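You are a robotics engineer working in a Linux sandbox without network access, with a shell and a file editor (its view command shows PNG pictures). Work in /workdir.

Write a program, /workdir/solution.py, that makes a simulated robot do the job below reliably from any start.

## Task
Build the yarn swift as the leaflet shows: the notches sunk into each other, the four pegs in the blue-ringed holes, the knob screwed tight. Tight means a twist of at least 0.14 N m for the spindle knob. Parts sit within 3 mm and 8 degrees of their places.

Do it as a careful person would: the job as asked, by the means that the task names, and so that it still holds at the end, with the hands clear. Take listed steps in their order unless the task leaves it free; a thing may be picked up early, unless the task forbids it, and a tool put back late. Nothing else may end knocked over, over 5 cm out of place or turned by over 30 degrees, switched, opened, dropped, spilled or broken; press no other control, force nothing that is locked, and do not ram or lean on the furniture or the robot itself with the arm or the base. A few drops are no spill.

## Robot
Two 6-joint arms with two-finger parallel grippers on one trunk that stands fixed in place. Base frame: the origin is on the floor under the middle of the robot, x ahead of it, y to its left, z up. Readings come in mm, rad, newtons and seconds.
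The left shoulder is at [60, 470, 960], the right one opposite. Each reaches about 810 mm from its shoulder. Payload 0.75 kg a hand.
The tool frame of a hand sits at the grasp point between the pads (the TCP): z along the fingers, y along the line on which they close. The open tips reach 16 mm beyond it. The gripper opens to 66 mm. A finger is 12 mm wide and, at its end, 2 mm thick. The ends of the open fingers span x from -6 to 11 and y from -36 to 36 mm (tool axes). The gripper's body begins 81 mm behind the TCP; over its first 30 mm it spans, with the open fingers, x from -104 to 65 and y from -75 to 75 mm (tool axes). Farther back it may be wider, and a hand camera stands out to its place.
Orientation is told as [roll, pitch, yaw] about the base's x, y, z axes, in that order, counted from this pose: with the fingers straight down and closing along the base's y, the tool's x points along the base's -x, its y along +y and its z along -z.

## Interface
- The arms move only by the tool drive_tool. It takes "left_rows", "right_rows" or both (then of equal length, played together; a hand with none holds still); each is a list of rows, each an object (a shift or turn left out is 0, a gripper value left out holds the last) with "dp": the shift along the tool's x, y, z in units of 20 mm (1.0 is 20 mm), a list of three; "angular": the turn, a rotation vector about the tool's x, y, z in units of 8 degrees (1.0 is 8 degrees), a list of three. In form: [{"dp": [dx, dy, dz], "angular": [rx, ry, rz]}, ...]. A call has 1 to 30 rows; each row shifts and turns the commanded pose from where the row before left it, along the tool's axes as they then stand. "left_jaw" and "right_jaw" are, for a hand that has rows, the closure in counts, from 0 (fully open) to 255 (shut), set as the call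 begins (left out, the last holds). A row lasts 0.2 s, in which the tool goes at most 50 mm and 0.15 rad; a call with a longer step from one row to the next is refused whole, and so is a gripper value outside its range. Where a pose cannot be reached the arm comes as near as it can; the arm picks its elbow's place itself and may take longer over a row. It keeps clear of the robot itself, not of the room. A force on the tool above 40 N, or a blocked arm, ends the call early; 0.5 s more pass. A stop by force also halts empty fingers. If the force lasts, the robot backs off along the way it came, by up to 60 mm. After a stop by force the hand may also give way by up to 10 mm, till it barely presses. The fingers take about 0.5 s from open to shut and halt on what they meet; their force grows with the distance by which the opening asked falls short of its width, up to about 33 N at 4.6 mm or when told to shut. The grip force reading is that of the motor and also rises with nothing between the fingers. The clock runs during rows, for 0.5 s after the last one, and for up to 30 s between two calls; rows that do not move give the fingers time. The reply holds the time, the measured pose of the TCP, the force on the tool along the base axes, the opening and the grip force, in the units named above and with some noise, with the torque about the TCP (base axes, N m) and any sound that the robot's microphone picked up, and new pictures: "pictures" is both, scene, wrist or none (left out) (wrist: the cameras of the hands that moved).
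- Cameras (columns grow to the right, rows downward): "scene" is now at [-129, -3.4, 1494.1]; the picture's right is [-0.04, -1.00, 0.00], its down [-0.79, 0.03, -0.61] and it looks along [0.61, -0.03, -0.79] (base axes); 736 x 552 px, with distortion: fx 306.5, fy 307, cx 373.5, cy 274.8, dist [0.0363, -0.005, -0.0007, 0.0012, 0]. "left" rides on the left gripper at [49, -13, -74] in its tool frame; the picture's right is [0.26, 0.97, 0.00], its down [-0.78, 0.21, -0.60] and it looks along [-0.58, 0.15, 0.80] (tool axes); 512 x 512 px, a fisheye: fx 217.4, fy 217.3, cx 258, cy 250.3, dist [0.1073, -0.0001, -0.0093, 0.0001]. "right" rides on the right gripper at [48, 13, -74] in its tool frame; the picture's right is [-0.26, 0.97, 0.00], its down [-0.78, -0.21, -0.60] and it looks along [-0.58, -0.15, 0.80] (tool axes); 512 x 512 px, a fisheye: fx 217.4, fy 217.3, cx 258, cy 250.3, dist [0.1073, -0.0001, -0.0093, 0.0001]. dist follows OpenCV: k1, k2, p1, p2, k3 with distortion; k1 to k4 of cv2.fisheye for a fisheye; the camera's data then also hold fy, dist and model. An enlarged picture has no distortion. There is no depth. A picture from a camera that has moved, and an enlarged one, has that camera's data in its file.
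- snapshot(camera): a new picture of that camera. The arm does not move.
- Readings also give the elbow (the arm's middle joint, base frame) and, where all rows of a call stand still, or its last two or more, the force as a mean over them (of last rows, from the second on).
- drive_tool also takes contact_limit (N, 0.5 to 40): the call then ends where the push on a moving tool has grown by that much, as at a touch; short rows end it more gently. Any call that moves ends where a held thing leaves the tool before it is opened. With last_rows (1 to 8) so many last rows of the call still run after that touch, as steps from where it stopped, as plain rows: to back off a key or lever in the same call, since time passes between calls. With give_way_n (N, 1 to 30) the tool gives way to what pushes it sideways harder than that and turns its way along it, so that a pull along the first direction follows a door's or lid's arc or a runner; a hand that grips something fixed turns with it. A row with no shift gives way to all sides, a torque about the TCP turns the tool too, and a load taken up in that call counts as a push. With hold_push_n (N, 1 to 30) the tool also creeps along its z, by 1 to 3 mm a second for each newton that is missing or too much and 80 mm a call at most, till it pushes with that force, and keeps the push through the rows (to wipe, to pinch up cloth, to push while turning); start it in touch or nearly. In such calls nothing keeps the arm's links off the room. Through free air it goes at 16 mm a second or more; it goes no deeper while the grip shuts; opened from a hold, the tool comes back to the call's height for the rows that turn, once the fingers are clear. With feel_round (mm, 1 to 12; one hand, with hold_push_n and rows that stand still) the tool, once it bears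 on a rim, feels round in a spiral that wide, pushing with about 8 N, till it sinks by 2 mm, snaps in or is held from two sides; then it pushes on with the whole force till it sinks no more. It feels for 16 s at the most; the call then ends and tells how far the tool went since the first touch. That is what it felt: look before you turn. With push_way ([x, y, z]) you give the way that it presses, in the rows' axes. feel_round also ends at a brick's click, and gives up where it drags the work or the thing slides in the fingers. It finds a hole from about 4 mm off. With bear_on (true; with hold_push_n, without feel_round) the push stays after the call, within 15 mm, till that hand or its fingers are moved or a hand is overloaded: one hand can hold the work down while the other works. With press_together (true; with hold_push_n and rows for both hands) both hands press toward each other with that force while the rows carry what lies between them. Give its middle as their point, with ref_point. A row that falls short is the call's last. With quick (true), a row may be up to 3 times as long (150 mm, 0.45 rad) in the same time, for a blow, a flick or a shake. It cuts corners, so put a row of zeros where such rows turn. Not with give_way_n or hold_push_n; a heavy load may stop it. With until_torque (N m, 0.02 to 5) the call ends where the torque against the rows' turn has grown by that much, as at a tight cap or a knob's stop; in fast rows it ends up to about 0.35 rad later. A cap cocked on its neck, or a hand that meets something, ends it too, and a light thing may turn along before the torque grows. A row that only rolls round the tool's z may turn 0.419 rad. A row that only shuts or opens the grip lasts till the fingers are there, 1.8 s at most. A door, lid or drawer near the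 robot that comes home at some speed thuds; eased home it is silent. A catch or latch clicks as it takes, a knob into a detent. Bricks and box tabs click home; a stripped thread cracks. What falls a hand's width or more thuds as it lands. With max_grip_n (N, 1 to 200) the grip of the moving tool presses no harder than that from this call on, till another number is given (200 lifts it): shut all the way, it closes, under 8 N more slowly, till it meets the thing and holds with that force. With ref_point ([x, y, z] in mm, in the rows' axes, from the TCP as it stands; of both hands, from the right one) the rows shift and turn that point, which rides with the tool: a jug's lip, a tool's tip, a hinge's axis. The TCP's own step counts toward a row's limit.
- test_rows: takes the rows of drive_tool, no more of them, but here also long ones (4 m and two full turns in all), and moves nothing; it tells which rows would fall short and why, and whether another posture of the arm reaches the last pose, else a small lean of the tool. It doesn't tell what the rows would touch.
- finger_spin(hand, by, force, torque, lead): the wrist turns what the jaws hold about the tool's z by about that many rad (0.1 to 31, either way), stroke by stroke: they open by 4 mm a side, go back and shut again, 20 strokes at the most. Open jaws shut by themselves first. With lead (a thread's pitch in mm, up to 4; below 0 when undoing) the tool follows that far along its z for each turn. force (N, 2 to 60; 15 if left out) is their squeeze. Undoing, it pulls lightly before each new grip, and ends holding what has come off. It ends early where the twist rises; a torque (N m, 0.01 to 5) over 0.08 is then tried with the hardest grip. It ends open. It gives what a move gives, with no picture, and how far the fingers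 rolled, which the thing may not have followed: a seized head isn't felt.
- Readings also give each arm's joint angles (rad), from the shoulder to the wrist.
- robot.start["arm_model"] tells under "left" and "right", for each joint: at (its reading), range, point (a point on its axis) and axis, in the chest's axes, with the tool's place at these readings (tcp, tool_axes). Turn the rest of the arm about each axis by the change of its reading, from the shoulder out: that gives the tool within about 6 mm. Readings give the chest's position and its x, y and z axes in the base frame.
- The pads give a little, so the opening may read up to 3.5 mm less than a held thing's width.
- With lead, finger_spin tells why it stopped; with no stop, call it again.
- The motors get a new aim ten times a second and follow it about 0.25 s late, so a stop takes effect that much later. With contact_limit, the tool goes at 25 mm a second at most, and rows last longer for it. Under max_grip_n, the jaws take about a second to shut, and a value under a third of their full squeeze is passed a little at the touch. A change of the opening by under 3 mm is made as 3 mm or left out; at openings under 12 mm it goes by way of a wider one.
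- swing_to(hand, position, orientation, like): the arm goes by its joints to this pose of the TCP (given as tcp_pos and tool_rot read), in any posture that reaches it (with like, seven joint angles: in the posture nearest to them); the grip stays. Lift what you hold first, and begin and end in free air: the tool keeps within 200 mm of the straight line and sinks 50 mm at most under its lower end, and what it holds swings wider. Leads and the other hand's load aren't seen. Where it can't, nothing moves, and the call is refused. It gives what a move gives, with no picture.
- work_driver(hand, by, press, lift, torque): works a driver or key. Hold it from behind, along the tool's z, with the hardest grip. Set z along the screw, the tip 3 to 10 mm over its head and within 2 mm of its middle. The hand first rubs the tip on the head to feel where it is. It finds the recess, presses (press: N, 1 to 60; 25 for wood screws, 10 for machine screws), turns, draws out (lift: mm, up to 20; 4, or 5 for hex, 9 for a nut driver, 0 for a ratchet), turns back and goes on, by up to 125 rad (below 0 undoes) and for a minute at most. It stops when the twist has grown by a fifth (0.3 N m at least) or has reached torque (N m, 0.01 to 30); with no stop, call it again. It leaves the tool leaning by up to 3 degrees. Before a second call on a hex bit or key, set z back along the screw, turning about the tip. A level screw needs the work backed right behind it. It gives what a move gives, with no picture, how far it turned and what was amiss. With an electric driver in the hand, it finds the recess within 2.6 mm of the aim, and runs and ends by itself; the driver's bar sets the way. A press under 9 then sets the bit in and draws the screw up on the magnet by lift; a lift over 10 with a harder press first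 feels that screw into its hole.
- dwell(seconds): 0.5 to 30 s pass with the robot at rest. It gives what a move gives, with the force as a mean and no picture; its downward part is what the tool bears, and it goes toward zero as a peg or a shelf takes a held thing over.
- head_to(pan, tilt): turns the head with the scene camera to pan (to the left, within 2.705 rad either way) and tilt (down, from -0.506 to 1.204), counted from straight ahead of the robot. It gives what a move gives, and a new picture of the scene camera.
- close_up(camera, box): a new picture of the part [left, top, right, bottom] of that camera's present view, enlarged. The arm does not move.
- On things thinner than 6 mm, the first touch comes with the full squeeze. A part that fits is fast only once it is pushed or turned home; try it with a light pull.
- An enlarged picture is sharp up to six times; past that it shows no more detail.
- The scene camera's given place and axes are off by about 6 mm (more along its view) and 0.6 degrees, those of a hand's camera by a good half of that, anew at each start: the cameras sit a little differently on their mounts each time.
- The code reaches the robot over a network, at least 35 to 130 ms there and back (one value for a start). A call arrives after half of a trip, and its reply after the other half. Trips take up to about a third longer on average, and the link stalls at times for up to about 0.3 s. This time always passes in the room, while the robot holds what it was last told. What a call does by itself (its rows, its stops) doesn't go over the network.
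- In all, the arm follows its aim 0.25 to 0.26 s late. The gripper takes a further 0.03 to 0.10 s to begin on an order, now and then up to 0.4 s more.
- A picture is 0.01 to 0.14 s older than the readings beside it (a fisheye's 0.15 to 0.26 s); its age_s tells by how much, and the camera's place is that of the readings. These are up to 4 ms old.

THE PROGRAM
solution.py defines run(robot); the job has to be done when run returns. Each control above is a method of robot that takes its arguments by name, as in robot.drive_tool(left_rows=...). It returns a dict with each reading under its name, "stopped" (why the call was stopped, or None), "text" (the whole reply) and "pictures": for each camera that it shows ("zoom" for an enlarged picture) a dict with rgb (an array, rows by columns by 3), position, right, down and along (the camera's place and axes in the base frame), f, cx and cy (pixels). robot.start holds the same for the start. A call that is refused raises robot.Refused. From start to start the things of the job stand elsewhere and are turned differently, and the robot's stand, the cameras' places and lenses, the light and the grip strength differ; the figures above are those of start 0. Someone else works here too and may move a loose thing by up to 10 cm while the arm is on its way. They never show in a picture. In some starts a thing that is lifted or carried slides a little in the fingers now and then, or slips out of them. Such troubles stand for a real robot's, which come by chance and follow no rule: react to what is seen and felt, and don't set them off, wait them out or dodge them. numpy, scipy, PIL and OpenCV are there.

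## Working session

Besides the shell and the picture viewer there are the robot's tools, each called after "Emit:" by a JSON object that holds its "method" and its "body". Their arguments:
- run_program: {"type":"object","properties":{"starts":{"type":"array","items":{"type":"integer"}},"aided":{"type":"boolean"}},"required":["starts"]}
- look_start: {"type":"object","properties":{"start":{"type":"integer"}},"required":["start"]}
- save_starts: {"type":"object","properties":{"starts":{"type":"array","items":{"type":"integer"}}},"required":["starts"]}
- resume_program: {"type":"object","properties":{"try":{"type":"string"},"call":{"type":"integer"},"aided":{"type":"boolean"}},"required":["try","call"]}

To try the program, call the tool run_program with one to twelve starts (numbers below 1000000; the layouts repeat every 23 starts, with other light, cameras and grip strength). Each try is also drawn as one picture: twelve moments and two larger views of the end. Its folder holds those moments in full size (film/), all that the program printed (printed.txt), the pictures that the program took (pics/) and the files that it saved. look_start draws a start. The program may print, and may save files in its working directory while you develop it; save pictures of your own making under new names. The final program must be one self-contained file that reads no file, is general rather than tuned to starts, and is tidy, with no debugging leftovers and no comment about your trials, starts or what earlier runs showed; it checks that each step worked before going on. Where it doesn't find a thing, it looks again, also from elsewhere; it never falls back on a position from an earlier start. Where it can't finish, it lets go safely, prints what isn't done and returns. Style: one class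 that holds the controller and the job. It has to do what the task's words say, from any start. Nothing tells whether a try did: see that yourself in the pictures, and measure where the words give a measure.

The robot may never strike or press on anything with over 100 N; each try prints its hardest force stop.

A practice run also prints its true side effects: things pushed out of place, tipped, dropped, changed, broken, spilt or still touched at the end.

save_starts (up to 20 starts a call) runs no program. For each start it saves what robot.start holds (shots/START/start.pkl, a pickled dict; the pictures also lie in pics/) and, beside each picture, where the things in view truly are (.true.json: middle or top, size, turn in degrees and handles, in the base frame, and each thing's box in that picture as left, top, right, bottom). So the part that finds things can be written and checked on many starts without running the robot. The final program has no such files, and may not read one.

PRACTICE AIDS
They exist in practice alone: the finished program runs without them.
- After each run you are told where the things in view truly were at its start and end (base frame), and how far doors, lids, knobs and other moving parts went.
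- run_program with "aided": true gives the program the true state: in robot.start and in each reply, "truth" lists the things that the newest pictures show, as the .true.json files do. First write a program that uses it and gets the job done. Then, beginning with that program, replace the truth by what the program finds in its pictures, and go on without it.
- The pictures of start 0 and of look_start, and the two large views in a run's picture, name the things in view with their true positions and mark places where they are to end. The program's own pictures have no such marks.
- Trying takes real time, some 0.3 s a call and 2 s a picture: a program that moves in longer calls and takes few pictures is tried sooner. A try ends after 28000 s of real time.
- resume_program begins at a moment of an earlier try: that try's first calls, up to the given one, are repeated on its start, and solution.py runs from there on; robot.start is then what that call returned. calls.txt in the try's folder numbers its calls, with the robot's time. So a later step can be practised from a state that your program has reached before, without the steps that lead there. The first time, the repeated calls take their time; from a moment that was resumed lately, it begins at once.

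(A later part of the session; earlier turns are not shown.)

```bash
cd /workdir; cat src/f_job.py
```

```text
    # ------------------------------------------------------------ planning

    def effort(self, arm, poses, part, gap):
        """How awkward and how cramped each tool pose is while the hand takes or leaves this part."""
        _, first, copies = np.unique(poses.round(3).reshape(-1, 16) + 0.0, return_index=True, return_inverse=True, axis=0)
        poses = poses[first]
        cost = strain(arm, poses)
        rows = np.flatnonzero(np.isfinite(cost))
        if len(rows):
            bodies = self.things(part, arm.hand) + [self.stand, self.leaflet]
            hand = arm_balls(arm, poses[rows])
            distance = np.minimum(room(hand, bodies), (hand[..., 2] - hand[..., 3]).min(1) - TABLE)
            cost[rows] += crowding(distance - 3, 20)
            cost[rows] += crowding(room(spread_balls(poses[rows], finger_balls(gap)), bodies, 10) + 1.5, 10)
        return cost[copies.ravel()]

    def grips_for(self, arm, part, to_mount):
        """The grips in which this hand can take a part where it lies, and what each costs."""
        grips, cost = grips_of(part, to_mount, world(part)[2, :3])
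        poses = world(part) @ grips
        cost += self.effort(arm, poses, part, span_of(part, grips[0]) + 9) + crowding(room(arm_balls(arm, poses), [part]), 10)
        return grips[np.isfinite(cost)], cost[np.isfinite(cost)]

    def easiest_grip(self, part, to_mount=False):
        plans = [SimpleNamespace(cost=cost, arm=arm, grip=grip)
                 for arm in self.arms for grip, cost in zip(*self.grips_for(arm, part, to_mount))]
        return min(plans, key=lambda plan: plan.cost, default=SimpleNamespace(cost=np.inf))

    def plan(self, part, seat, to_mount=False):
        """The best hand and grip for taking a part to a seat, with the turn of the seat that suits."""
        best, turns, holder = SimpleNamespace(cost=np.inf), turns_of(part), self.holder(part)
        for arm in [holder] if holder else self.arms:
            grips, cost = (inverse(part.pose)[None], np.zeros(1)) if holder else self.grips_for(arm, part, to_mount)
            if not len(grips):
                continue
            poses = moved((seat @ turns @ grips[:, None]).reshape(-1, 4, 4), to_mount * drop_of(part) * UP)
            total = cost[:, None] + self.effort(arm, poses, part, width_of(part) + 6).reshape(len(grips), -1)
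            total = with_twist(total) if is_peg(part) else total
            g, t = np.unravel_index(total.argmin(), total.shape)
            if total[g, t] < best.cost:
                best = SimpleNamespace(cost=total[g, t], arm=arm, grip=grips[g], turn=turns[t])
        return best

    def hardship(self, arm, places):
        """How badly each of these places of the held part suits the arm."""
        poses = moved(places @ inverse(arm.held.pose), (drop_of(arm.held) + 3) * UP)
        if arm.held.name == 'knob':
            return np.abs(solve(arm, poses)[:, 5] + STROKE / 2)
        return np.minimum(self.effort(arm, poses, arm.held, arm.gap + 6), 50) + np.minimum(strain(arm, poses), 500)

    def best_turn(self, arm, seat):
        turns = turns_of(arm.held)
        cost = self.hardship(arm, seat @ turns)
        return turns[(with_twist(cost) if is_peg(arm.held) else cost).argmin()]

    def loose_parts(self):
        return self.things(self.foot, self.block, *(arm.hand for arm in self.arms))

    def reach_cost(self, part, seats):
        """Roughly how hard each of these seats is to reach; a change of hands on the way counts against it."""
        grips, cost = (values[::1 if is_bar(part) else 8] for values in grips_of(part, True))
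        near, far = sorted(self.arms, key=lambda arm: np.linalg.norm(world(part)[:3, 3] - arm.shoulder))
        poses = (seats[:, None] @ grips).reshape(-1, 4, 4)
        near, far = ((strain(arm, poses).reshape(len(seats), -1) + cost).min(1) for arm in (near, far))
        return np.minimum(np.minimum(near, far + 18), 25)

    def choose_site(self):
        """Where the long foot should lie: on the table, in reach of both hands, with little to clear away."""
        sites = flats(np.arange(320, 480, 12), np.arange(-130, 131, 20), np.arange(24) * 15 * DEG)
        sites = np.concatenate([[self.foot.pose], sites])
        cost = np.r_[0, np.full(len(sites) - 1, 2.0)]
        feet, crown = spread_balls(sites, FEET), spread_balls(sites, CROWN)
        cost += 1.5 * (~self.on_table(feet, 18)).sum(1) + 20 * (~self.on_table(feet, -15)).any(1)
        cost += crowding(room(crown, [self.stand], 60) - 12, 40)
        fixed = [part for part in self.things() if carries(self.block, part)] + [self.leaflet]
        cost += crowding(room(feet, fixed, 60) - 12, 40) + crowding(room(crown, fixed, 100) - 25, 70)
        for name in ('peg 1', 'peg 2', 'peg 3', 'peg 4', 'post'):
            cost += (np.maximum(290 - (sites @ place_of(name))[:, 0, 3], 0) / 20) ** 2
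        sites, cost = sites[cost < cost.min() + 15], cost[cost < cost.min() + 15]
        for name in SEATS:
            cost += self.reach_cost(self.parts[name], sites @ place_of(name))
        for part in self.loose_parts():
            cost += in_the_way(part, sites) * (3.0 if is_bar(part) else 2.0)
        options, post = [], self.parts['post']
        for k in np.argsort(cost)[:150]:
            if options and cost[k] > min(options)[0]:
                break
            self.site = sites[k]
            aside = {part.name for part in self.loose_parts() if in_the_way(part, sites[[k]])[0]}
            self.missing |= aside
            moving = 0 if np.array_equal(sites[k], self.foot.pose) else min(self.plan(self.foot, sites[k]).cost / 2, 6)
            options.append((cost[k] + moving + min(self.onward_cost(post, world(post)), 25), k))
            self.missing -= aside
        return sites[min(options)[1]]

    def choose_spot(self, part):
        """A plan to a free spot on the table, clear of the site, from which a part can go on to its seat."""
        spots = flats(np.arange(270, 600, 22), np.arange(-594, 600, 22), np.arange(12) * 15 * DEG if is_bar(part) else [0])
        if part is self.foot:
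            spots = np.concatenate([spots, spots @ flat(0, 0, 0, np.pi)])
        balls = spread_balls(spots, part_balls(part))
        keep = self.on_table(balls, 25).all(1) & (balls[..., 0].min(1) > 250)
        spots, balls = spots[keep], balls[keep]
        cost = crowding(room(balls, self.things(part) + [self.leaflet], 60) - 20, 35)
        if part is not self.foot:
            swift = frame('swift', [rod('unknown', 125 if part.name in ('short foot', 'spacer') else 165, 0, 20),
                                    box('unknown', 0, 200, -18, 18, 0, 20)])
            swift.pose = self.site
            cost += crowding(room(balls, [swift], 60) - 15, 30)
        cost += np.linalg.norm(spots[:, :2, 3] - world(part)[:2, 3], axis=1) / 400
        far = [np.linalg.norm(spots[:, :2, 3] - arm.shoulder[:2], axis=1) for arm in self.arms]
        best = SimpleNamespace(cost=np.inf)
        for reach in (np.min(far, 0), np.max(far, 0) - 60):
            ranking = cost + (np.maximum(reach - 520, 0) / 45) ** 2
            for _ in range(7):
                k = ranking.argmin()
                if not np.isfinite(ranking[k]):
                    break
                alike = np.linalg.norm(spots[:, :2, 3] - spots[k, :2, 3], axis=1) < 70
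                ranking[alike & (np.abs(spots[:, :2, 0] @ spots[k, :2, 0]) > 0.9)] = np.inf
                option = self.plan(part, spots[k])
                if option.cost + cost[k] < best.cost:
                    option.cost += cost[k] + min(self.onward_cost(part, spots[k]), 12)
                    if option.cost < best.cost:
                        best, best.spot = option, spots[k] @ option.turn
        return best

    def onward_cost(self, part, spot):
        """How hard it will be, when its turn has come, to take a part from this spot to its place in the swift."""
        poses = {name: self.site @ place_of(name) for name in STEPS[1:STEPS.index(part.name)]} | {part.name: spot}
        present = self.parts
        self.parts = present | {name: SimpleNamespace(**dict(vars(present[name]), pose=pose, parent=None))
                                for name, pose in poses.items()}
        cost = self.plan(self.parts[part.name], self.site @ place_of(part.name), part is not self.foot).cost
        self.parts = present
        return cost

    def choose_peg(self, part, seat):
        """Lets that peg bear this name which is easiest to take to the seat."""
        pegs = [peg for peg in self.things() if is_peg(peg) and peg.parent is self.block]
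        if part.parent is self.block and part.name not in self.missing:
            easiest = min(pegs, key=lambda peg: self.plan(peg, seat, True).cost)
            part.pose, part.parent, easiest.pose, easiest.parent = easiest.pose, easiest.parent, part.pose, part.parent

    # ------------------------------------------------------------ handling

    def shut_on(self, arm, part, width):
        self.set_gap(arm, 0)
        if not width - 5 < arm.gap < width + 2:
            if part.parent is None:
                self.missing.add(part.name)
            raise Setback(f'the fingers missed the {part.name}')

    def grasp(self, part, plan):
        """Shuts the fingers on a part, by the plan's grip. Returns the way by which they came."""
        if not np.isfinite(plan.cost):
            raise Setback(f'no hand can take the {part.name} to its place')
        arm, grip, width = plan.arm, plan.grip, span_of(part, plan.grip)
        self.park(self.other(arm))
        pose, others = world(part) @ grip, self.things(part) + [self.stand, self.leaflet]
        gap = max(width + np.array([9, 13, 18, 24]), key=lambda gap: min(
            room(spread_balls(pose[None], finger_balls(gap)), others)[0], (gap - width) / 2))
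        balls = balls_of(part)[0]
        top = pose[2, 3] + 1 if is_bar(part) else (balls[:, 2] + balls[:, 3]).max()
        rise = top - carry(pose, TIPS)[:, 2].min()
        way = self.way_out(pose, gap, part) if part.parent is None else UP
        self.travel(arm, moved(pose, (rise + 25) * way), gap)
        for height in (rise + 6, 0):
            self.look_at(arm, part)
            goal = moved(world(part) @ grip, height * way)
            self.move(arm, goal, step=8)
            self.settle(arm, goal)
        self.shut_on(arm, part, width)
        return way

    def hold(self, arm, part, grip, source):
        """Notes that the part now goes with this hand, and where it can be put back."""
        attach(part, arm.hand)
        part.pose[1, 3] -= carry(part.pose, carry(grip, PINCH))[1]
        arm.held, arm.held_gap, arm.hold, arm.source = part, arm.gap, part.pose, source

    def take(self, part, plan):
        """Takes a part by the plan's grip, lifts it and sees how it lies in the fingers."""
        if self.holder(part):
            return
        way = self.grasp(part, plan)
        arm, parent = plan.arm, part.parent
        if not self.is_toppled(part):
            self.homes[part.name] = (parent, part.pose)
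        self.hold(arm, part, plan.grip, (parent, part.pose))
        if is_peg(part) and carries(self.foot, parent):
            self.twist(arm, world(part))
        self.move(arm, moved(arm.hand.pose, (30 if is_stick(part) else 20) * way), step=8)
        self.look(arm)

    def release(self, arm, parent):
        """Takes the push off the held part and opens the fingers."""
        part, arm.held = arm.held, None
        self.lead(arm, [command_for(arm, arm.joints, 0)])
        self.set_gap(arm, arm.gap + 13)
        attach(part, parent)

    def is_toppled(self, part):
        """Whether a part lies on its side or back, or is held as it was taken from there."""
        return (-1 if self.holder(part) else 1) * part.pose[2, 2] < (0.4 if is_bar(part) else 0.69)

    def hand_over(self, part):
        """Takes up a toppled part and passes it to the other hand, which takes it from its upper side."""
        if not self.holder(part):
            self.take(part, self.easiest_grip(part))
        giver = self.holder(part)
        taker, sign, gap = self.other(giver), SIDES[giver.side], width_of(part) + 24
        offers = np.array([tool_pose(MEETING, -sign * heading * DEG, lean * DEG) @ flat(0, 0, 0, roll * DEG)
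                           for heading in (60, 90) for lean in (45, 68, 90) for roll in range(0, 360, 45)])
        grips, cost = grips_of(part, False)
        balls = spread_balls(world(part) @ grips, np.vstack([finger_balls(gap), finger_balls(width_of(part)), HAND_BALLS]))
        cost += crowding(self.apart(taker, balls) + 2, 15)
        poses = (offers[:, None] @ part.pose @ grips).reshape(-1, 4, 4)
        cost = cost + (strain(taker, poses) - 2 * sign * poses[:, 1, 2] + poses[:, 2, 2]).reshape(len(offers), -1)
        cost += (strain(giver, offers) + 9 * is_bar(part) * np.abs((offers @ part.pose)[:, 2, 0]))[:, None]
        offer, grip = np.unravel_index(cost.argmin(), cost.shape)
        if not np.isfinite(cost.min()):
            self.put_back(giver)
            raise Setback(f'the {part.name} cannot be passed to the other hand')
        self.travel(giver, offers[offer])
        goal = world(part) @ grips[grip]
        self.travel(taker, goal @ flat(0, 0, -60), gap)
        self.move(taker, goal, step=8)
        self.settle(taker, goal)
        self.shut_on(taker, part, width_of(part))
        giver.held = None
        self.hold(taker, part, grips[grip], self.homes.get(part.name, giver.source))
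        self.set_gap(giver, giver.gap + 24)
        self.move(giver, giver.hand.pose @ flat(0, 0, -70))
        self.park(giver)

    def set_down(self, arm, spot):
        part = arm.held
        self.travel(arm, moved(spot, 22 * UP) @ inverse(part.pose))
        self.look(arm)
        self.move(arm, moved(spot, 6 * UP) @ inverse(part.pose), step=8)
        self.move(arm, moved(spot, -1.5 * UP) @ inverse(part.pose), step=4, free=False)
        self.release(arm, None)
        part.pose = moved(spot, (part.pose - spot)[:3, 3] * (1, 1, 0))
        self.rise(arm, 45)
        self.look_at(arm, part)

    def set_aside(self, part):
        plan = self.choose_spot(part)
        self.take(part, plan)
        self.set_down(plan.arm, plan.spot)

    def clear_site(self, margin=0.0, but=None):
        for part in self.loose_parts():
            if part is not but and not is_stick(part) and in_the_way(part, self.site[None], margin)[0]:
                self.set_aside(part)

    def fetch(self, part, seat):
        """Takes a part in a grip that suits its seat, by way of a spot on the table or the other hand if need be."""
        if is_stick(part) and self.is_toppled(part) and not np.isfinite(self.plan(part, seat, True).cost):
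            self.hand_over(part)
        for _ in range(5):
            plan, holder = self.plan(part, seat, True), self.holder(part)
            if holder and np.isfinite(plan.cost) and not (part.name == 'knob' and off_axis(part)):
                return holder
            if holder and is_stick(part):
                self.put_back(holder)
            elif not is_stick(part) and (holder or self.is_toppled(part) or 9 < plan.cost > self.choose_spot(part).cost):
                self.set_aside(part)
            else:
                self.take(part, plan)
        raise Setback(f'no hand has got a good grip on the {part.name}')

    def put_back(self, arm):
        parent, pose = arm.source
        if not self.is_toppled(arm.held):
            turns = turns_of(arm.held)
            pose = pose @ turns[self.hardship(arm, world(parent) @ pose @ turns).argmin()]
        if parent is None:
            self.set_down(arm, pose)
        else:
            self.lower(arm, parent, pose, SEATS[arm.held.name][2])
            self.release(arm, parent)
            self.rise(arm, 45)

    def twist(self, arm, place):
        """Turns the held peg in its hole by an eighth of a turn, which wedges it if it is free and frees it if not."""
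        part, turns = arm.held, np.array([flat(0, 0, 0, sign * np.pi / 4) for sign in (1, -1)])
        arm.hold = part.pose = part.pose @ inverse(turns[self.hardship(arm, place @ turns).argmin()])
        self.move(arm, place @ inverse(part.pose), free=False)

    def regrasp(self, part, seat):
        """Takes hold of the knob or of a peg that is not quite home yet. Every other time a peg counts as stuck."""
        plan, parent = self.easiest_grip(part, True), part.parent
        self.grasp(part, plan)
        if is_peg(part):
            self.hold(plan.arm, part, plan.grip, (parent, seat))
            plan.arm.hold = part.pose = part.pose @ flat(0, 0, 0, yaw_of(inverse(world(part)) @ world(parent) @ seat))
            if self.setbacks[part.name] % 2:
                self.twist(plan.arm, world(parent) @ moved(seat, -3 * UP))
        return plan.arm

    def wedge(self, arm, parent, seat):
        """Makes the held peg fast in its hole, and swings the arms by it till they stand as the leaflet shows."""
        sunk, cross = rigid(turn=(0, 3 / seat[0, 3], 0)) @ seat, self.parts['lower arm']
        self.twist(arm, world(parent) @ sunk)
        for _ in range(12):
            seen = carry(inverse(self.foot.pose), world(arm.held)[:3, 3]), (inverse(self.foot.pose) @ world(parent) @ seat)[:3, 3]
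            cross.pose = flat(0, 0, 0, np.arctan2(*seen[0][1::-1]) - np.arctan2(*seen[1][1::-1])) @ cross.pose
            off = wrap(yaw_of(cross.pose) - np.pi / 4, np.pi)
            if abs(off) < 2.5 * DEG:
                break
            cross.pose = flat(0, 0, 0, -np.clip(off, -0.15, 0.15)) @ cross.pose
            self.move(arm, world(parent) @ sunk @ inverse(arm.held.pose), step=6, free=False)

    def lower(self, arm, parent, seat, entry):
        """Lowers the held part over the spindle or into its hole, backing off and aiming anew where it catches."""
        part, offset = arm.held, np.eye(4)
        end = -4.5 if is_peg(part) and parent is not self.block else drop_of(part)

        def goal(height):
            return world(parent) @ moved(seat @ offset, height * UP) @ inverse(part.pose)

        def now():
            return inverse(world(parent) @ seat) @ world(part)

        def sinks():
            height = now()[2, 3]
            while height > end + 3:
                stride = 6 if is_stick(part) and height > entry - 4 else 9 if height > entry - 16 else 14
                start, target = height, max(height - stride, end - 2)
                self.move(arm, goal(target), step=4, free=False)
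                height = now()[2, 3]
                if height > start - 0.35 * (start - target) and height > end + 3:
                    return is_peg(part) and height < 2.5
            return np.hypot(*now()[:2, 3]) < 8

        self.travel(arm, goal(entry + 20))
        level = entry
        for attempt, (x, y, yaw) in enumerate(PROBES):
            self.look_at(arm, parent if is_peg(part) else lineage(parent)[-1])
            if level < entry - 15:
                offset = flat(*now()[:2, 3], 0, yaw * DEG)
            else:
                offset = flat(x, y, 0) if level > entry - 5 else flat(x / 2, y / 2, 0)
            self.move(arm, goal(level + 4), step=5)
            if not attempt:
                self.look(arm)
            self.settle(arm, goal(level + 4), carry(part.pose, (0, 0, 0)), 0.9)
            if sinks():
                return
            for lifts in ((-4, -4), (-4, -4), (14,)):
                if is_peg(part) and now()[2, 3] < entry - 6:
                    for lift in lifts:
                        self.twist(arm, goal(max(now()[2, 3] + lift, end)) @ part.pose)
                    if lifts[0] < 0 and sinks():
                        return
            level = entry if is_stick(part) else now()[2, 3]
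            self.rise(arm, level + 6 - now()[2, 3], step=5, free=False)
        raise Setback(f'the {part.name} does not go down')

    def press_home(self, arm, part):
        """Presses a notched bar down with the fingertips on both sides of the spindle; tells how high it stays."""
        top = world(part)[2, 3] + part.top

        def above():
            return carry(arm.hand.pose, TIPS)[:, 2].min() - top

        self.rise(arm, 8 + drop_of(part) - above())
        self.set_gap(arm, 19)
        place = moved(arm.hand.pose, -above() * UP)
        for _ in range(4):
            height = above()
            self.move(arm, moved(place, max(height - 16, -7) * UP), step=5, free=False)
            if above() < 2 or above() > height - 2:
                break
        return above()

    def roll(self, arm, angle, pace, **options):
        """Turns the wrist alone to this angle. Tells whether it was stopped."""
        rolls = np.linspace(arm.command[5], angle, int(abs(angle - arm.command[5]) / pace) + 2)[1:]
        return self.lead(arm, [np.r_[arm.command[:5], roll] for roll in rolls], **options)

    def stroke(self, arm, hub, angle, pace, press, torque):
        """Rolls the wrist while pressing down as if the hand had to go press mm below the hub.

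        Tells whether the twist has grown to the given torque."""
        low, high = (command_for(arm, readings_for(arm, moved(hub, -depth * UP)), 0)[:5] for depth in (press, 0))
        self.lead(arm, [np.r_[low, arm.command[5]]])
        if self.roll(arm, angle, pace, until_torque=torque):
            return True
        self.lead(arm, [np.r_[high, arm.command[5]]])
        return False

    def screw_tight(self, arm, knob):
        """Turns the gripped knob down till it is tight. The hand's push keeps the swift from turning along."""
        start = hub = arm.hand.pose
        snug = False
        for _ in range(24):
            if arm.joints[5] > STROKE / 2 - 0.3:
                self.set_gap(arm, width_of(knob) + 12)
                self.roll(arm, -STROKE / 2, 0.38)
                self.look_at(arm, self.foot)
                hub = moved(start, carry(world(knob), (0, 0, 14 + PINCH[2])) - start[:3, 3])
                self.settle(arm, hub, np.zeros(3), 1.5)
                self.set_gap(arm, 0)
                if arm.gap < 25:
                    self.missing.add(knob.name)
                    raise Setback('the fingers missed the knob')
            before = arm.joints[5]
            if not snug:
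                snug = self.stroke(arm, hub, STROKE / 2, 0.25, 17, SNUG)
            elif self.stroke(arm, hub, before + 0.7, 0.04, 24, TIGHT):
                return
            else:
                snug = False
            knob.pose = flat(0, 0, max(knob.pose[2, 3] - (arm.joints[5] - before) / (2 * np.pi), 78))
        raise Setback('the knob does not get tight')

    # ------------------------------------------------------------ the steps

    def get_ready(self):
        for arm in self.arms:
            self.anchor(arm)
        self.survey()
        for arm in self.arms:
            self.calibrate(arm)
        self.stand.pose = rigid(np.mean([arm.errors[2, :3] for arm in self.arms], 0))
        self.look_for_missing()

    def lay_long_foot(self):
        """Lays the long foot where both hands can work on it."""
        for arm in self.arms:
            if arm.held and arm.held is not self.foot:
                self.set_aside(arm.held)
        if not self.holder(self.foot):
            self.site = self.choose_site()
            self.clear_site()
            for part in self.loose_parts():
                if not is_bar(part) and not is_stick(part) and self.onward_cost(part, part.pose) > 7:
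                    self.set_aside(part)
        if np.abs((self.site - world(self.foot))[:3] / (0.05, 0.05, 0.05, 8)).max() > 1:
            if self.plan(self.foot, self.site).cost > 12:
                self.set_aside(self.foot)
            plan = self.plan(self.foot, self.site)
            self.take(self.foot, plan)
            self.set_down(plan.arm, self.site)

    def mount(self, part):
        """Brings a part to its seat and sees that it sits there."""
        parent, seat, entry = SEATS[part.name]
        parent, self.site = self.parts[parent], self.foot.pose
        if is_bar(part) and not self.holder(part):
            self.clear_site(-10, part)
        if is_peg(part):
            self.choose_peg(part, world(parent) @ seat)
        if part.parent is parent and (part.name == 'knob' or is_peg(part) and part.pose[2, 3] < 10):
            arm = self.regrasp(part, seat)
        else:
            arm = self.fetch(part, world(parent) @ seat)
            seat = seat @ self.best_turn(arm, world(parent) @ seat)
            self.lower(arm, parent, seat, entry)
        if is_peg(part):
            self.wedge(arm, parent, seat)
        if part.name == 'knob':
            if arm.held:
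                arm.held, part.parent, part.pose = None, parent, moved(seat, drop_of(part) * UP)
            self.screw_tight(arm, part)
            self.set_gap(arm, width_of(part) + 12)
        else:
            self.release(arm, parent)
        part.pose = seat
        if part.name in ('short foot', 'upper arm'):
            self.press_home(arm, part)
        self.rise(arm, 45)
        if not self.sits(self.watch(arm, self.foot)[0], part):
            raise Setback(f'the {part.name} does not sit in its place')
        if part.name == 'post':
            self.align_eye(arm, part)

    def align_eye(self, arm, post):
        """Looks down on the post and turns it in its hole till its eye stands along the foot."""
        for _ in range(4):
            self.rise(arm, 80)
            turn = eye_turn(self.watch(arm, self.foot)[0], post)
            if abs(turn) < 4 * DEG:
                return
            plan = self.easiest_grip(post)
            self.grasp(post, plan)
            arm, place = plan.arm, world(post)
            self.move(arm, place @ flat(0, 0, -1, -turn) @ inverse(place) @ arm.hand.pose, free=False)
            self.set_gap(arm, arm.gap + 13)
            self.rise(arm, 45)
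        print('The eye of the post may stand a little askew.')

    def check(self):
        """With the hands clear, sees that the pegs and the post still stand in their holes."""
        self.survey()
        self.look_for_missing()
        for part in filter(is_stick, self.parts.values()):
            if part.name in self.missing or not carries(self.foot, part):
                self.done.discard(part.name)
                raise Setback(f'the {part.name} has left its place')

    def recover(self):
        """Gets the hands clear after a setback and brings the model up to date."""
        for arm in self.arms:
            if arm.shut and not arm.held:
                self.set_gap(arm, arm.gap + 12)
            if arm.hand.pose[2, 3] < 880:
                self.move(arm, moved(arm.hand.pose, 20 * self.way_out(arm.hand.pose, arm.gap)), free=False)
                self.rise(arm, min(900 - arm.hand.pose[2, 3], 90), free=False)
            self.anchor(arm)
        self.survey()
        for arm in self.arms:
            if arm.held and self.foot.name in self.missing:
                self.put_back(arm)
                self.survey()
        self.look_for_missing()
        self.done -= {part.name for part in self.parts.values() if is_stick(part) and not carries(self.foot, part)}
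        for bar in filter(is_bar, self.things()):
            if bar.name in self.unsure and not self.is_holding():
                self.inspect(bar)
            if self.is_toppled(bar):
                self.hand_over(bar)
                self.unsure.add(bar.name)
                self.set_aside(bar)
                self.inspect(bar)
            if self.is_toppled(bar):
                raise Setback(f'the {bar.name} still lies on a wrong side')

    def next_step(self):
        return next((step for step in STEPS if step not in self.done), None)

    def do(self, step):
        needed = [name for name in (step, 'long foot') if name in self.missing]
        if step == 'overview':
            self.get_ready()
        elif needed:
            raise Setback(f'the {needed[0]} is not to be seen')
        elif step == 'long foot':
            self.lay_long_foot()
        elif step == 'final check':
            self.check()
        else:
            self.mount(self.parts[step])

    def build(self):
        """Takes the steps in their order, each of them again after a setback."""
        upset = False
        while self.next_step() and self.setbacks[self.next_step()] < PATIENCE:
            step = self.next_step()
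            try:
                if upset:
                    self.recover()
                else:
                    self.do(step)
                    self.done.add(step)
                upset = False
            except self.troubles as setback:
                print(f'{step}: {setback}')
                self.setbacks[step] += 1
                upset = True
        self.leave()

    def leave(self):
        """Lets go of everything, takes the hands away and tells what is not done."""
        for arm, attempt in itertools.product(self.arms, range(3)):
            try:
                if arm.held and (attempt + is_stick(arm.held)) % 2:
                    self.put_back(arm)
                elif arm.held:
                    self.set_aside(arm.held)
                elif arm.shut:
                    self.set_gap(arm, arm.gap + 12)
                self.park(arm)
            except self.troubles as setback:
                print(f'The {arm.side} hand is not clear: {setback}')
        undone = [step for step in STEPS if step not in self.done]
        print('Not done: ' + ', '.join(undone) if undone else 'The swift is built.')


def run(robot):
    SwiftBuilder(robot).build()
```

```bash
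cd /workdir; cat dev/exp.py; ls runs/076_start178 | head -30; grep -nE "STEP|SETBACK" runs/076_start178/out.txt | tail -30
```

```text
import pickle, time, os, traceback
from PIL import Image
np.set_printoptions(precision=2, suppress=True, linewidth=220)
def overlay(pic,bodies,s=1.5,reach=2):
    e=expected_edges(pic,bodies,narrow=8); off,cl=measure_edges(pic,e,reach)
    im=cv2.resize(pic['rgb'],None,fx=s,fy=s,interpolation=cv2.INTER_CUBIC).copy()
    for p,o,c in zip(e.pixels,off,cl):
        col=(0,255,255) if c>0.2 and abs(o)<1.3 else ((255,0,255) if c>0.2 else (255,0,0))
        cv2.circle(im,tuple(int(round(v)) for v in (p+0.5)*s-0.5),1,col,-1)
    return im
def F(v,n=1): return '['+' '.join(f'{x:.{n}f}' for x in v)+']'
def six(T): return F(twist_of(T)*[1,1,1,57.3,57.3,57.3])
class Spy:
    def __init__(s,robot): s.r=robot; s.n=0; s.start=robot.start; s.Refused=robot.Refused; s.truth=None; s.last=robot.start
    def __getattr__(s,name):
        def call(**k):
            s.n+=1; r=getattr(s.r,name)(**k)
            if r.get('truth'): s.truth=r['truth']
            if 'left_tcp_pos' in r: s.last=r
            odd=[l[:220] for l in r.get('text','').split('\n') if l.strip() and not l.startswith(('left_','right_','chest','head','t:','left j','right j','stops so far'))]
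            if odd and name in ('drive_tool','swing_to','test_rows'): log('  !',name,odd)
            return r
        return call
OUT=None; SPY=None; PICS=True
def log(*a): print(f'[{SPY.n}]',*a,file=OUT,flush=True)
class Dev(SwiftBuilder):
    def look(s,arm,loose=None,picture=None):
        picture=picture or s.snapshot(arm); before=arm.hand.pose; P={p.name:p.pose for p in s.things()}
        r=super().look(arm,loose,picture)
        names=[p.name for p in (loose,arm.held) if p and p.name in P]
        if s.parts['lower arm'].parent is s.foot and 'lower arm' in P: names.append('lower arm')
        log('look',arm.side,'hand',six(inverse(before)@arm.hand.pose),*[f'| {n} {r[n]:.2f} {six(inverse(P[n])@s.parts[n].pose)}' for n in dict.fromkeys(names)],'' if names else {n:round(float(v),2) for n,v in r.items() if v>0})
        if PICS: Image.fromarray(overlay(picture,s.scenery())).save(f'o{SPY.n:03d}.jpg',quality=85)
        return r
    def locate(s,picture,part):
        p=part.pose; r=super().locate(picture,part)
        if r[0]>0.45 or part.parent is not None: log('  locate',part.name,part.parent and part.parent.name,F(r,2),six(inverse(p)@part.pose),'at',F(world(part)[:3,3],0))
        return r
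    def survey(s):
        pic=super().survey(); log('SURVEY missing',s.missing,'cpu',round(time.process_time()))
        if PICS: Image.fromarray(overlay(pic,s.scenery(),1)).save(f's{SPY.n:03d}.jpg',quality=85)
        return pic
    def state(s,arm,tag,goal=None):
        r=SPY.last; h=arm.side
        log(tag,'' if goal is None else F(np.r_[arm.hand.pose[:3,3]-goal[:3,3],turn_of(arm.hand.pose@inverse(goal))*57.3]),'F',F(r[h+'_wrist_force'],0),'gap',arm.gap,*(['h',F((inverse(s.goal())@world(arm.held))[:3,3])] if arm.held and getattr(s,'goal',None) else []))
    def move(s,arm,goal,**k):
        r=super().move(arm,goal,**k); s.state(arm,'  move',goal); return r
    def lower(s,arm,parent,seat,entry):
        s.goal=lambda:world(parent)@seat; n=SPY.n
        try: super().lower(arm,parent,seat,entry)
        finally: s.goal=None; log('LOWERED',SPY.n-n,'calls')
    def travel(s,arm,goal,gap=None):
        super().travel(arm,goal,gap); s.state(arm,'travel',goal)
    def set_gap(s,arm,gap):
        r=super().set_gap(arm,gap); s.state(arm,'  gap'); return r
    def grasp(s,part,plan):
        if plan.cost<1e9: log('TAKE',part.name,plan.arm.side,'cost',round(plan.cost,1),'at',F(carry(plan.grip,PINCH),0),'z',F(plan.grip[:3,2],2),'cpu',round(time.process_time()))
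        r=super().grasp(part,plan)
        if r[2]<np.linalg.norm(r): log('WAY',F(r))
        return r
    def stroke(s,arm,*a,**k):
        r=super().stroke(arm,*a,**k); log('  stroke',a[1:],'q6',round(arm.joints[5],2),'tcp',F((inverse(world(s.foot))@arm.hand.pose)[:3,3]),'M',SPY.last[arm.side+'_moment'][2],'F',SPY.last[arm.side+'_wrist_force'][2]); return r
    def press_home(s,*a):
        r=super().press_home(*a); log('PRESSED',round(r,1)); return r
    def follow_turns(s,pic):
        f=s.foot.pose; super().follow_turns(pic); log('TURNS',six(inverse(f)@s.foot.pose),round(yaw_of(s.parts['lower arm'].pose)/DEG,1))
    def inspect(s,bar):
        z=bar.pose[2,:3]; super().inspect(bar); log('INSPECT',bar.name,F(z),'->',F(bar.pose[2,:3]))
    def twist(s,arm,place): log('TWIST'); super().twist(arm,place)
    def follow_slide(s,arm,*a):
        h=arm.hold; super().follow_slide(arm,*a)
        if arm.hold is not h: log('SLIDE',arm.held.name,six(rigid(-PINCH)@arm.hold@inverse(h)@rigid(PINCH)))
    def release(s,arm,parent):
        part=arm.held
        if parent: log('RELEASE',part.name,six(inverse(world(parent)@SEATS[part.name][1])@world(part)))
        super().release(arm,parent)
    def choose_site(s):
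        t=time.process_time(); r=super().choose_site(); log('SITE',six(r),'from',six(s.foot.pose),round(time.process_time()-t,1)); return r
    def choose_spot(s,part,*a):
        t=time.process_time(); r=super().choose_spot(part,*a); log('SPOT',part.name,round(r.cost,1),six(r.spot) if r.cost<1e9 else '',round(time.process_time()-t,1)); return r
    def do(s,step):
        keep(s,f'c{SPY.n}'); log('STEP',step,'t',SPY.last['t'])
        try: super().do(step)
        except Exception as e: log('SETBACK',repr(e),'' if isinstance(e,Setback) else traceback.format_exc()[-600:]); raise
    def recover(s):
        keep(s,f'c{SPY.n}'); log('RECOVER')
        try: super().recover()
        except Exception as e: log('SETBACK',repr(e),'' if isinstance(e,Setback) else traceback.format_exc()[-600:]); raise
    def leave(s):
        super().leave(); log('END',[k for k in STEPS if k not in s.done],'t',SPY.last['t'],'cpu',round(time.process_time()),'arms',round(yaw_of(s.parts['lower arm'].pose)/DEG,1))
    def zoom(s,point,size=60):
        w=s.robot.snapshot(camera='scene')['pictures']['scene']; u,v=project(w,carry(inverse(s.head.pose),[point]))[0][0]
        z=s.robot.close_up(camera='scene',box=[u-size,v-size*.75,u+size,v+size*.75])['pictures']['zoom']
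        Image.fromarray(z['rgb']).save(f'z{SPY.n:03d}.jpg',quality=92)
def begin(robot):
    global OUT,SPY
    OUT=open('out.txt','w'); SPY=Spy(robot); return Dev(SPY)
def keep(b,name):
    if PICS: pickle.dump({k:v for k,v in b.__dict__.items() if k not in('robot','goal','troubles')},open(name+'.pkl','wb'))
def resume(robot,folder,n):
    global OUT,SPY
    OUT=open('out.txt','w'); SPY=Spy(robot); SPY.n=n; b=Dev.__new__(Dev); b.__dict__.update(pickle.load(open(f'/workdir/runs/{folder}/c{n}.pkl','rb'))); b.robot=SPY; b.troubles=(Setback,robot.Refused,ValueError)
    for name,new in kit().items():
        old=b.parts[name]; old.__dict__.update({k:v for k,v in new.__dict__.items() if k not in('pose','parent')})
    b.__dict__.setdefault('homes',{}); b.__dict__.setdefault('setbacks',dict.fromkeys(STEPS,0)); b.__dict__.setdefault('unsure',set())
    for a in b.arms: a.__dict__.setdefault('forearm',frame('forearm', [box('unknown', -50, a.lengths[2] + 40, -50, 50, -50, 50)]))
    for a in b.arms: a.__dict__.setdefault('held_gap',a.gap)
    return b
def truth(b,arm,tag,*names):
    r=b.robot.snapshot(camera=arm.side if arm else 'scene')
    log('TRUTH',tag,*[f"| {t['name'][:10]} {F(t['centre'],0)} y{t['yaw']:.0f} t{t['tilt']}" for t in r.get('truth') or [] if any(n in t['name'] for n in names)])
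def run(robot):
    begin(robot).build()
_eye_turn=eye_turn
def eye_turn(picture,post):
    r=_eye_turn(picture,post); log('EYE',round(r/DEG,1),'model yaw',round(yaw_of(world(post))/DEG,1))
    pickle.dump((dict(picture,camera=SimpleNamespace(pose=world(picture['camera']),parent=None)),world(post)),open(f'eye{SPY.n}.pkl','wb')); return r
c0.pkl
c100.pkl
c129.pkl
c155.pkl
c181.pkl
c203.pkl
c286.pkl
c29.pkl
c307.pkl
c331.pkl
c356.pkl
c381.pkl
c427.pkl
c437.pkl
c458.pkl
c464.pkl
c470.pkl
c476.pkl
c482.pkl
c488.pkl
c494.pkl
c70.pkl
calls.txt
film
film.png
o013.jpg
o015.jpg
o017.jpg
o019.jpg
o023.jpg
1:[0] STEP overview t 0.0
37:[29] STEP long foot t 79.2
78:[70] STEP short foot t 158.3
111:[100] STEP spacer t 215.5
142:[129] STEP lower arm t 271.0
169:[155] STEP upper arm t 320.1
199:[181] STEP washer t 363.2
223:[203] STEP knob t 403.9
285:[286] STEP peg 1 t 573.7
311:[307] STEP peg 2 t 609.8
340:[331] STEP peg 3 t 650.1
369:[356] STEP peg 4 t 693.8
397:[381] STEP post t 741.9
448:[427] SETBACK Setback('the post does not sit in its place') 
463:[437] STEP post t 827.2
485:[458] SETBACK Setback('there is no free way for the left hand') 
491:[464] STEP post t 884.0
493:[464] SETBACK Setback('there is no free way for the left hand') 
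499:[470] STEP post t 888.0
501:[470] SETBACK Setback('there is no free way for the left hand') 
507:[476] STEP post t 892.0
509:[476] SETBACK Setback('there is no free way for the left hand') 
515:[482] STEP post t 896.0
517:[482] SETBACK Setback('there is no free way for the left hand') 
523:[488] STEP post t 899.9
525:[488] SETBACK Setback('there is no free way for the left hand') 
531:[494] STEP post t 903.9
533:[494] SETBACK Setback('there is no free way for the left hand') 
```

```bash
cd /workdir; grep -nE "STEP|SETBACK" runs/076_start181/out.txt | tail -30; ls runs/076_start181 | wc -l
```

```text
1:[0] STEP overview t 0.0
42:[28] STEP long foot t 75.9
87:[72] STEP short foot t 150.7
128:[108] STEP spacer t 209.0
158:[136] STEP lower arm t 261.4
194:[170] STEP upper arm t 325.1
292:[261] SETBACK Setback('the upper arm does not go down') 
300:[269] STEP upper arm t 456.4
391:[353] SETBACK Setback('the upper arm does not go down') 
399:[361] STEP upper arm t 571.9
489:[440] SETBACK Setback('the upper arm does not go down') 
497:[448] STEP upper arm t 683.0
582:[526] SETBACK Setback('the upper arm does not go down') 
590:[534] STEP upper arm t 793.2
701:[639] SETBACK Setback('the upper arm does not go down') 
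709:[647] STEP upper arm t 942.9
805:[734] SETBACK Setback('the upper arm does not go down') 
813:[742] STEP upper arm t 1063.1
918:[840] SETBACK Setback('the upper arm does not go down') 
926:[848] STEP upper arm t 1204.0
1014:[927] SETBACK Setback('the upper arm does not go down') 
192
```

```bash
cd /workdir; sed -n 397,500p runs/076_start178/out.txt | cut -c1-190
```

```text
[381] STEP post t 741.9
[381] TAKE post right cost 0.5 at [0 0 52] z [-0.35 -0.20 -0.91] cpu 43
[382] travel [0.9 -1.4 -0.1 0.0 0.0 -0.3] F [0 -0 2] gap 38.4
[383] look right hand [0.3 -0.0 0.7 0.0 -0.0 -0.0] | block 0.99 [1.4 -0.4 0.0 0.0 0.0 -0.0] | lower arm 0.00 [0.0 0.0 0.0 0.0 0.0 0.0] 
[384]   move [0.3 0.2 -0.4 -0.0 -0.0 0.0] F [1 0 1] gap 38.4
[385] look right hand [0.1 -0.0 0.1 -0.0 -0.0 0.0] | block 0.99 [-0.1 -0.1 0.0 0.0 0.0 0.1] | lower arm 0.00 [0.0 0.0 0.0 0.0 0.0 0.0] 
[386]   move [0.2 0.3 -0.6 -0.0 -0.2 -0.1] F [1 1 1] gap 38.4
[387]   gap  F [1 -0 1] gap 12.7
[388]   move [0.3 0.1 -0.2 -0.1 0.1 0.2] F [-0 -0 -2] gap 12.7
[389] look right hand [-0.1 0.0 -0.1 -0.0 -0.0 -0.0] | post 0.95 [-0.0 0.1 -1.1 0.2 -0.6 0.0] | lower arm 0.00 [0.0 0.0 0.0 0.0 0.0 0.0] 
[391] travel [0.5 -0.8 -0.3 -0.2 -0.2 -0.2] F [1 1 2] gap 12.7 h [1.0 0.8 35.7]
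[392] look right hand [-0.1 -0.0 -0.2 -0.0 0.0 0.0] | long foot 1.00 [0.6 -0.6 -0.0 0.0 0.0 -0.1] | post 0.87 [0.1 0.2 0.5 0.2 -0.1 -0.0] | lower arm 0.94 [-0.0 0.0 -0.0 -0.0 -0.1 -0.2] 
[393]   move [0.2 -0.0 -0.8 -0.1 -0.1 0.2] F [1 0 1] gap 12.7 h [0.1 0.3 19.2]
[394] SLIDE post [-2.4 -0.8 1.7 -0.3 1.0 0.1]
[394] look right hand [-0.0 0.0 -0.0 -0.0 -0.0 0.0] | post 0.88 [-2.1 -0.9 0.1 -0.2 -0.3 0.0] | lower arm 0.95 [-0.0 0.0 -0.0 -0.0 0.0 -0.1] 
[395]   move [-0.0 0.1 0.8 0.0 -0.0 -0.1] F [3 2 -1] gap 12.7 h [-0.1 0.0 20.8]
[396]   move [0.9 0.9 1.7 0.4 -0.3 -0.3] F [-0 0 8] gap 12.7 h [-1.5 1.1 16.5]
[397]   move [1.0 1.2 5.9 0.6 -0.4 -0.0] F [-2 -2 13] gap 12.7 h [-2.0 1.3 16.4]
[398]   move [1.3 1.1 1.2 0.3 -0.5 0.2] F [0 1 -2] gap 12.7 h [-3.5 3.1 23.2]
[399] look right hand [-0.0 0.0 -0.1 -0.0 -0.0 0.0] | long foot 0.92 [-0.4 0.2 -0.0 0.0 0.0 -0.1] | post 0.88 [-0.3 -0.3 0.7 -0.2 -0.2 0.0] | lower arm 0.94 [-0.0 0.0 -0.0 -0.0 0.0 0.1] 
[400]   move [-1.2 -0.6 -0.4 0.0 0.1 0.3] F [2 1 1] gap 12.7 h [0.7 -1.4 19.7]
[401]   move [-0.4 -0.4 -0.5 0.0 0.1 0.0] F [-0 -1 -1] gap 12.7 h [0.4 -0.5 19.5]
[402]   move [1.3 0.4 3.7 0.2 -0.2 -0.2] F [-2 -2 9] gap 12.7 h [-0.7 1.5 17.2]
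[403]   move [1.0 2.1 5.6 0.7 -0.2 -0.5] F [-3 -2 14] gap 12.7 h [-3.0 1.0 16.9]
[404]   move [-0.0 0.1 0.7 0.1 -0.2 0.2] F [0 1 -2] gap 12.7 h [-3.2 1.2 22.8]
[405] look right hand [-0.0 -0.0 -0.1 -0.0 -0.0 0.0] | long foot 0.91 [0.3 -0.3 -0.0 -0.0 0.0 -0.0] | post 0.80 [1.0 1.0 -0.6 0.8 0.1 -0.0] | lower arm 0.95 [-0.0 0.0 -0.0 -0.0 0.0 0.1] 
[406]   move [-0.3 -0.1 -0.2 0.1 -0.0 -0.1] F [-2 -2 0] gap 12.7 h [1.5 -0.2 19.8]
[407]   move [0.7 0.5 2.4 0.2 -0.1 -0.2] F [-2 -3 7] gap 12.7 h [0.7 0.7 16.2]
[408]   move [1.1 2.5 5.7 0.8 -0.2 -0.7] F [-3 -1 12] gap 12.7 h [-1.9 1.1 15.9]
[409]   move [0.4 0.5 -0.4 0.3 -0.3 0.3] F [0 0 -2] gap 12.7 h [-2.7 1.7 21.6]
[410] SLIDE post [4.6 -0.0 10.2 0.4 0.4 -0.2]
[410] look right hand [0.0 0.0 -0.0 -0.0 0.0 0.0] | long foot 0.98 [-0.3 0.4 0.0 0.0 0.0 -0.0] | post 0.78 [-0.8 -0.2 -11.3 0.0 -0.1 0.0] | lower arm 0.95 [-0.0 0.0 -0.0 -0.0 0.0 -0.1] 
[411]   move [1.0 -0.5 -0.6 0.0 -0.0 0.1] F [0 -0 -2] gap 12.7 h [-1.1 1.1 19.4]
[412]   move [0.6 0.2 0.6 0.1 -0.2 0.2] F [3 2 -1] gap 12.7 h [-1.9 0.8 20.6]
[413]   move [0.3 -0.0 0.4 0.0 -0.0 -0.1] F [1 1 -0] gap 12.7 h [-1.5 0.4 20.4]
[414]   move [0.7 -0.4 -0.8 0.1 -0.3 -0.2] F [-1 -1 0] gap 12.7 h [-1.4 1.1 13.6]
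[415]   move [1.0 -0.1 0.6 -0.1 -0.2 -0.3] F [-0 0 2] gap 12.7 h [-1.4 1.2 8.2]
[416]   move [0.8 1.9 5.3 0.5 0.1 -0.6] F [-1 -2 11] gap 12.7 h [-4.2 0.7 4.6]
[417]   move [-0.0 3.5 6.1 0.6 -0.2 -0.5] F [-1 -1 13] gap 12.7 h [-5.8 0.0 4.1]
[418]   move [0.2 -0.2 0.6 -0.0 -0.1 -0.1] F [-1 0 -2] gap 12.7 h [-5.5 0.3 22.6]
[419] look right hand [-0.0 -0.0 -0.0 0.0 -0.0 -0.0] | long foot 0.98 [0.2 -0.5 -0.0 -0.0 -0.0 0.1] | post 0.81 [-0.7 0.7 -1.1 0.8 0.6 0.0] | lower arm 0.99 [-0.0 0.0 -0.0 0.1 0.0 0.0] 
[420]   move [-0.0 -0.1 0.1 0.2 0.0 -0.2] F [-3 -2 0] gap 12.7 h [-0.1 1.5 20.1]
[421]   move [0.7 0.3 0.9 -0.0 0.0 -0.2] F [-0 1 1] gap 12.7 h [-0.3 2.1 15.0]
[422]   move [-0.2 -0.5 -0.7 -0.1 0.1 -0.1] F [0 1 0] gap 12.7 h [0.6 1.2 8.3]
[423]   move [0.7 0.9 3.5 0.2 0.0 -0.4] F [-2 -1 8] gap 12.4 h [-1.2 2.2 2.8]
[423] LOWERED 34 calls
[423] RELEASE post [-1.2 2.2 2.8 -0.0 0.2 -0.4]
[425]   gap  F [1 0 -1] gap 25.4
[426]   move [1.1 -0.1 1.0 0.0 -0.5 0.1] F [2 2 -3] gap 25.4
[427] look right hand [-0.0 0.0 -0.1 -0.0 -0.0 0.0] | long foot 0.97 [0.0 0.3 -0.0 0.0 -0.0 0.0] | lower arm 0.89 [0.0 0.0 -0.1 0.0 0.1 0.0] 
[427]   locate post long foot [0.06 69.00] [0.0 -0.0 2.9 -3.5 -5.2 -0.0] at [343 -182 747]
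[427] SETBACK Setback('the post does not sit in its place') 
[427] RECOVER
[429]   move [-0.2 -0.0 -0.1 0.1 0.2 0.0] F [-0 -0 -3] gap 25.4
[430]   move [-0.8 0.1 -0.3 0.0 0.1 -0.1] F [0 0 -3] gap 25.4
[433] travel [0.4 0.6 1.8 -0.3 -0.0 0.1] F [1 -1 1] gap 25.4
[437]   locate long foot None [0.84 246.00] [0.2 -0.0 -0.0 0.0 0.0 -0.0] at [355 -1 740]
[437]   locate lower arm long foot [0.92 569.00] [0.1 -0.2 0.0 -0.4 0.1 0.3] at [356 -0 790]
[437] TURNS [0.2 -0.0 -0.0 0.0 0.0 -0.0] -134.7
[437]   locate post long foot [0.18 17.00] [0.1 0.1 3.8 5.0 5.2 0.0] at [343 -182 748]
[437]   locate post long foot [0.18 17.00] [0.1 0.1 3.8 5.0 5.2 0.0] at [343 -182 748]
[437]   locate post None [0.52 61.00] [0.0 0.0 9.0 2.7 -0.0 -0.0] at [284 -216 747]
[437]   locate post None [0.67 48.00] [0.0 7.6 -5.5 5.2 0.0 0.0] at [284 -95 747]
[437]   locate post None [1.00 44.00] [0.0 -3.9 1.0 -4.9 0.0 -0.0] at [281 -188 747]
[437]   locate post None [0.90 36.00] [0.0 -5.2 5.1 -4.2 -0.0 0.0] at [287 -69 747]
[437] SURVEY missing set() cpu 55
[437] STEP post t 827.2
[437] TAKE post right cost 0.4 at [-2 0 24] z [1.00 -0.00 -0.00] cpu 55
[439] travel [0.7 0.0 -0.6 -0.1 0.2 -0.2] F [1 2 2] gap 38.4
[440] look right hand [0.2 -0.3 -0.6 0.0 0.1 -0.0] | post 1.00 [0.0 0.2 0.0 0.0 0.0 -0.0] | lower arm 0.00 [0.0 0.0 0.0 0.0 0.0 0.0] 
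[441]   move [-0.0 -0.1 0.2 0.0 -0.1 -0.4] F [-2 -3 1] gap 38.4
[442] look right hand [0.0 -0.0 -0.1 0.1 0.0 0.0] | post 1.00 [0.0 0.1 -0.7 0.0 0.0 0.0] | lower arm 0.00 [0.0 0.0 0.0 0.0 0.0 0.0] 
[443]   move [-0.1 -1.9 0.6 -0.3 0.2 -0.1] F [-3 -5 6] gap 38.4
[444]   move [0.9 -1.3 0.5 -0.2 0.0 0.7] F [-3 -8 12] gap 38.8
[445]   move [0.9 -1.3 0.5 -0.2 0.0 0.7] F [-3 -7 12] gap 38.8
[446]   move [0.9 -1.3 0.5 -0.2 0.0 0.6] F [-3 -7 12] gap 38.8
[447]   gap  F [-3 -5 12] gap 12.7
[447] WAY [-0.1 -2.0 1.0]
[448]   move [-0.2 3.0 -1.0 0.3 -0.2 -0.4] F [2 4 -2] gap 12.4
[449] look right hand [0.1 0.1 0.1 0.0 0.0 -0.0] | post 0.98 [-1.1 -0.0 2.0 -0.0 1.0 0.0] | lower arm 0.00 [0.0 0.0 0.0 0.0 0.0 0.0] 
[450] travel [-1.5 2.4 -1.1 -0.1 0.3 -0.3] F [-3 -2 -0] gap 12.4
[452] travel [-0.0 -0.8 -3.3 0.4 0.2 -0.2] F [-2 1 -0] gap 37.5
[453]   move [0.7 0.6 -1.5 0.2 -0.2 0.3] F [-3 1 0] gap 37.5
[454]   gap  F [-2 2 0] gap 12.7
[455]   gap  F [-4 -3 -1] gap 36.6
[456]   move [-0.9 0.5 0.5 -0.0 -0.2 -0.2] F [4 4 1] gap 36.6
[458] travel [0.4 1.1 0.3 0.2 -0.4 -0.3] F [2 -2 1] gap 36.6
[458] LOWERED 0 calls
[458] SETBACK Setback('there is no free way for the left hand') 
[458] RECOVER
[464]   locate long foot None [0.98 237.00] [-0.5 -0.4 -0.0 -0.0 0.0 0.0] at [355 -0 740]
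[464]   locate lower arm long foot [0.97 567.00] [0.2 -0.1 0.0 -0.1 -0.2 0.0] at [355 -0 790]
[464] TURNS [-0.5 -0.4 -0.0 -0.0 0.0 0.0] -134.4
[464] SURVEY missing set() cpu 57
[464] STEP post t 884.0
[464] LOWERED 0 calls
[464] SETBACK Setback('there is no free way for the left hand') 
[464] RECOVER
[470]   locate long foot None [0.98 237.00] [0.0 0.0 -0.0 -0.0 0.0 -0.0] at [358 1 740]
[470]   locate lower arm long foot [0.98 568.00] [0.3 -0.1 0.0 -0.1 -0.1 -0.0] at [357 1 790]
[470] TURNS [0.0 0.0 -0.0 -0.0 0.0 -0.0] -134.5
[470] SURVEY missing set() cpu 58
[470] STEP post t 888.0
[470] LOWERED 0 calls
```

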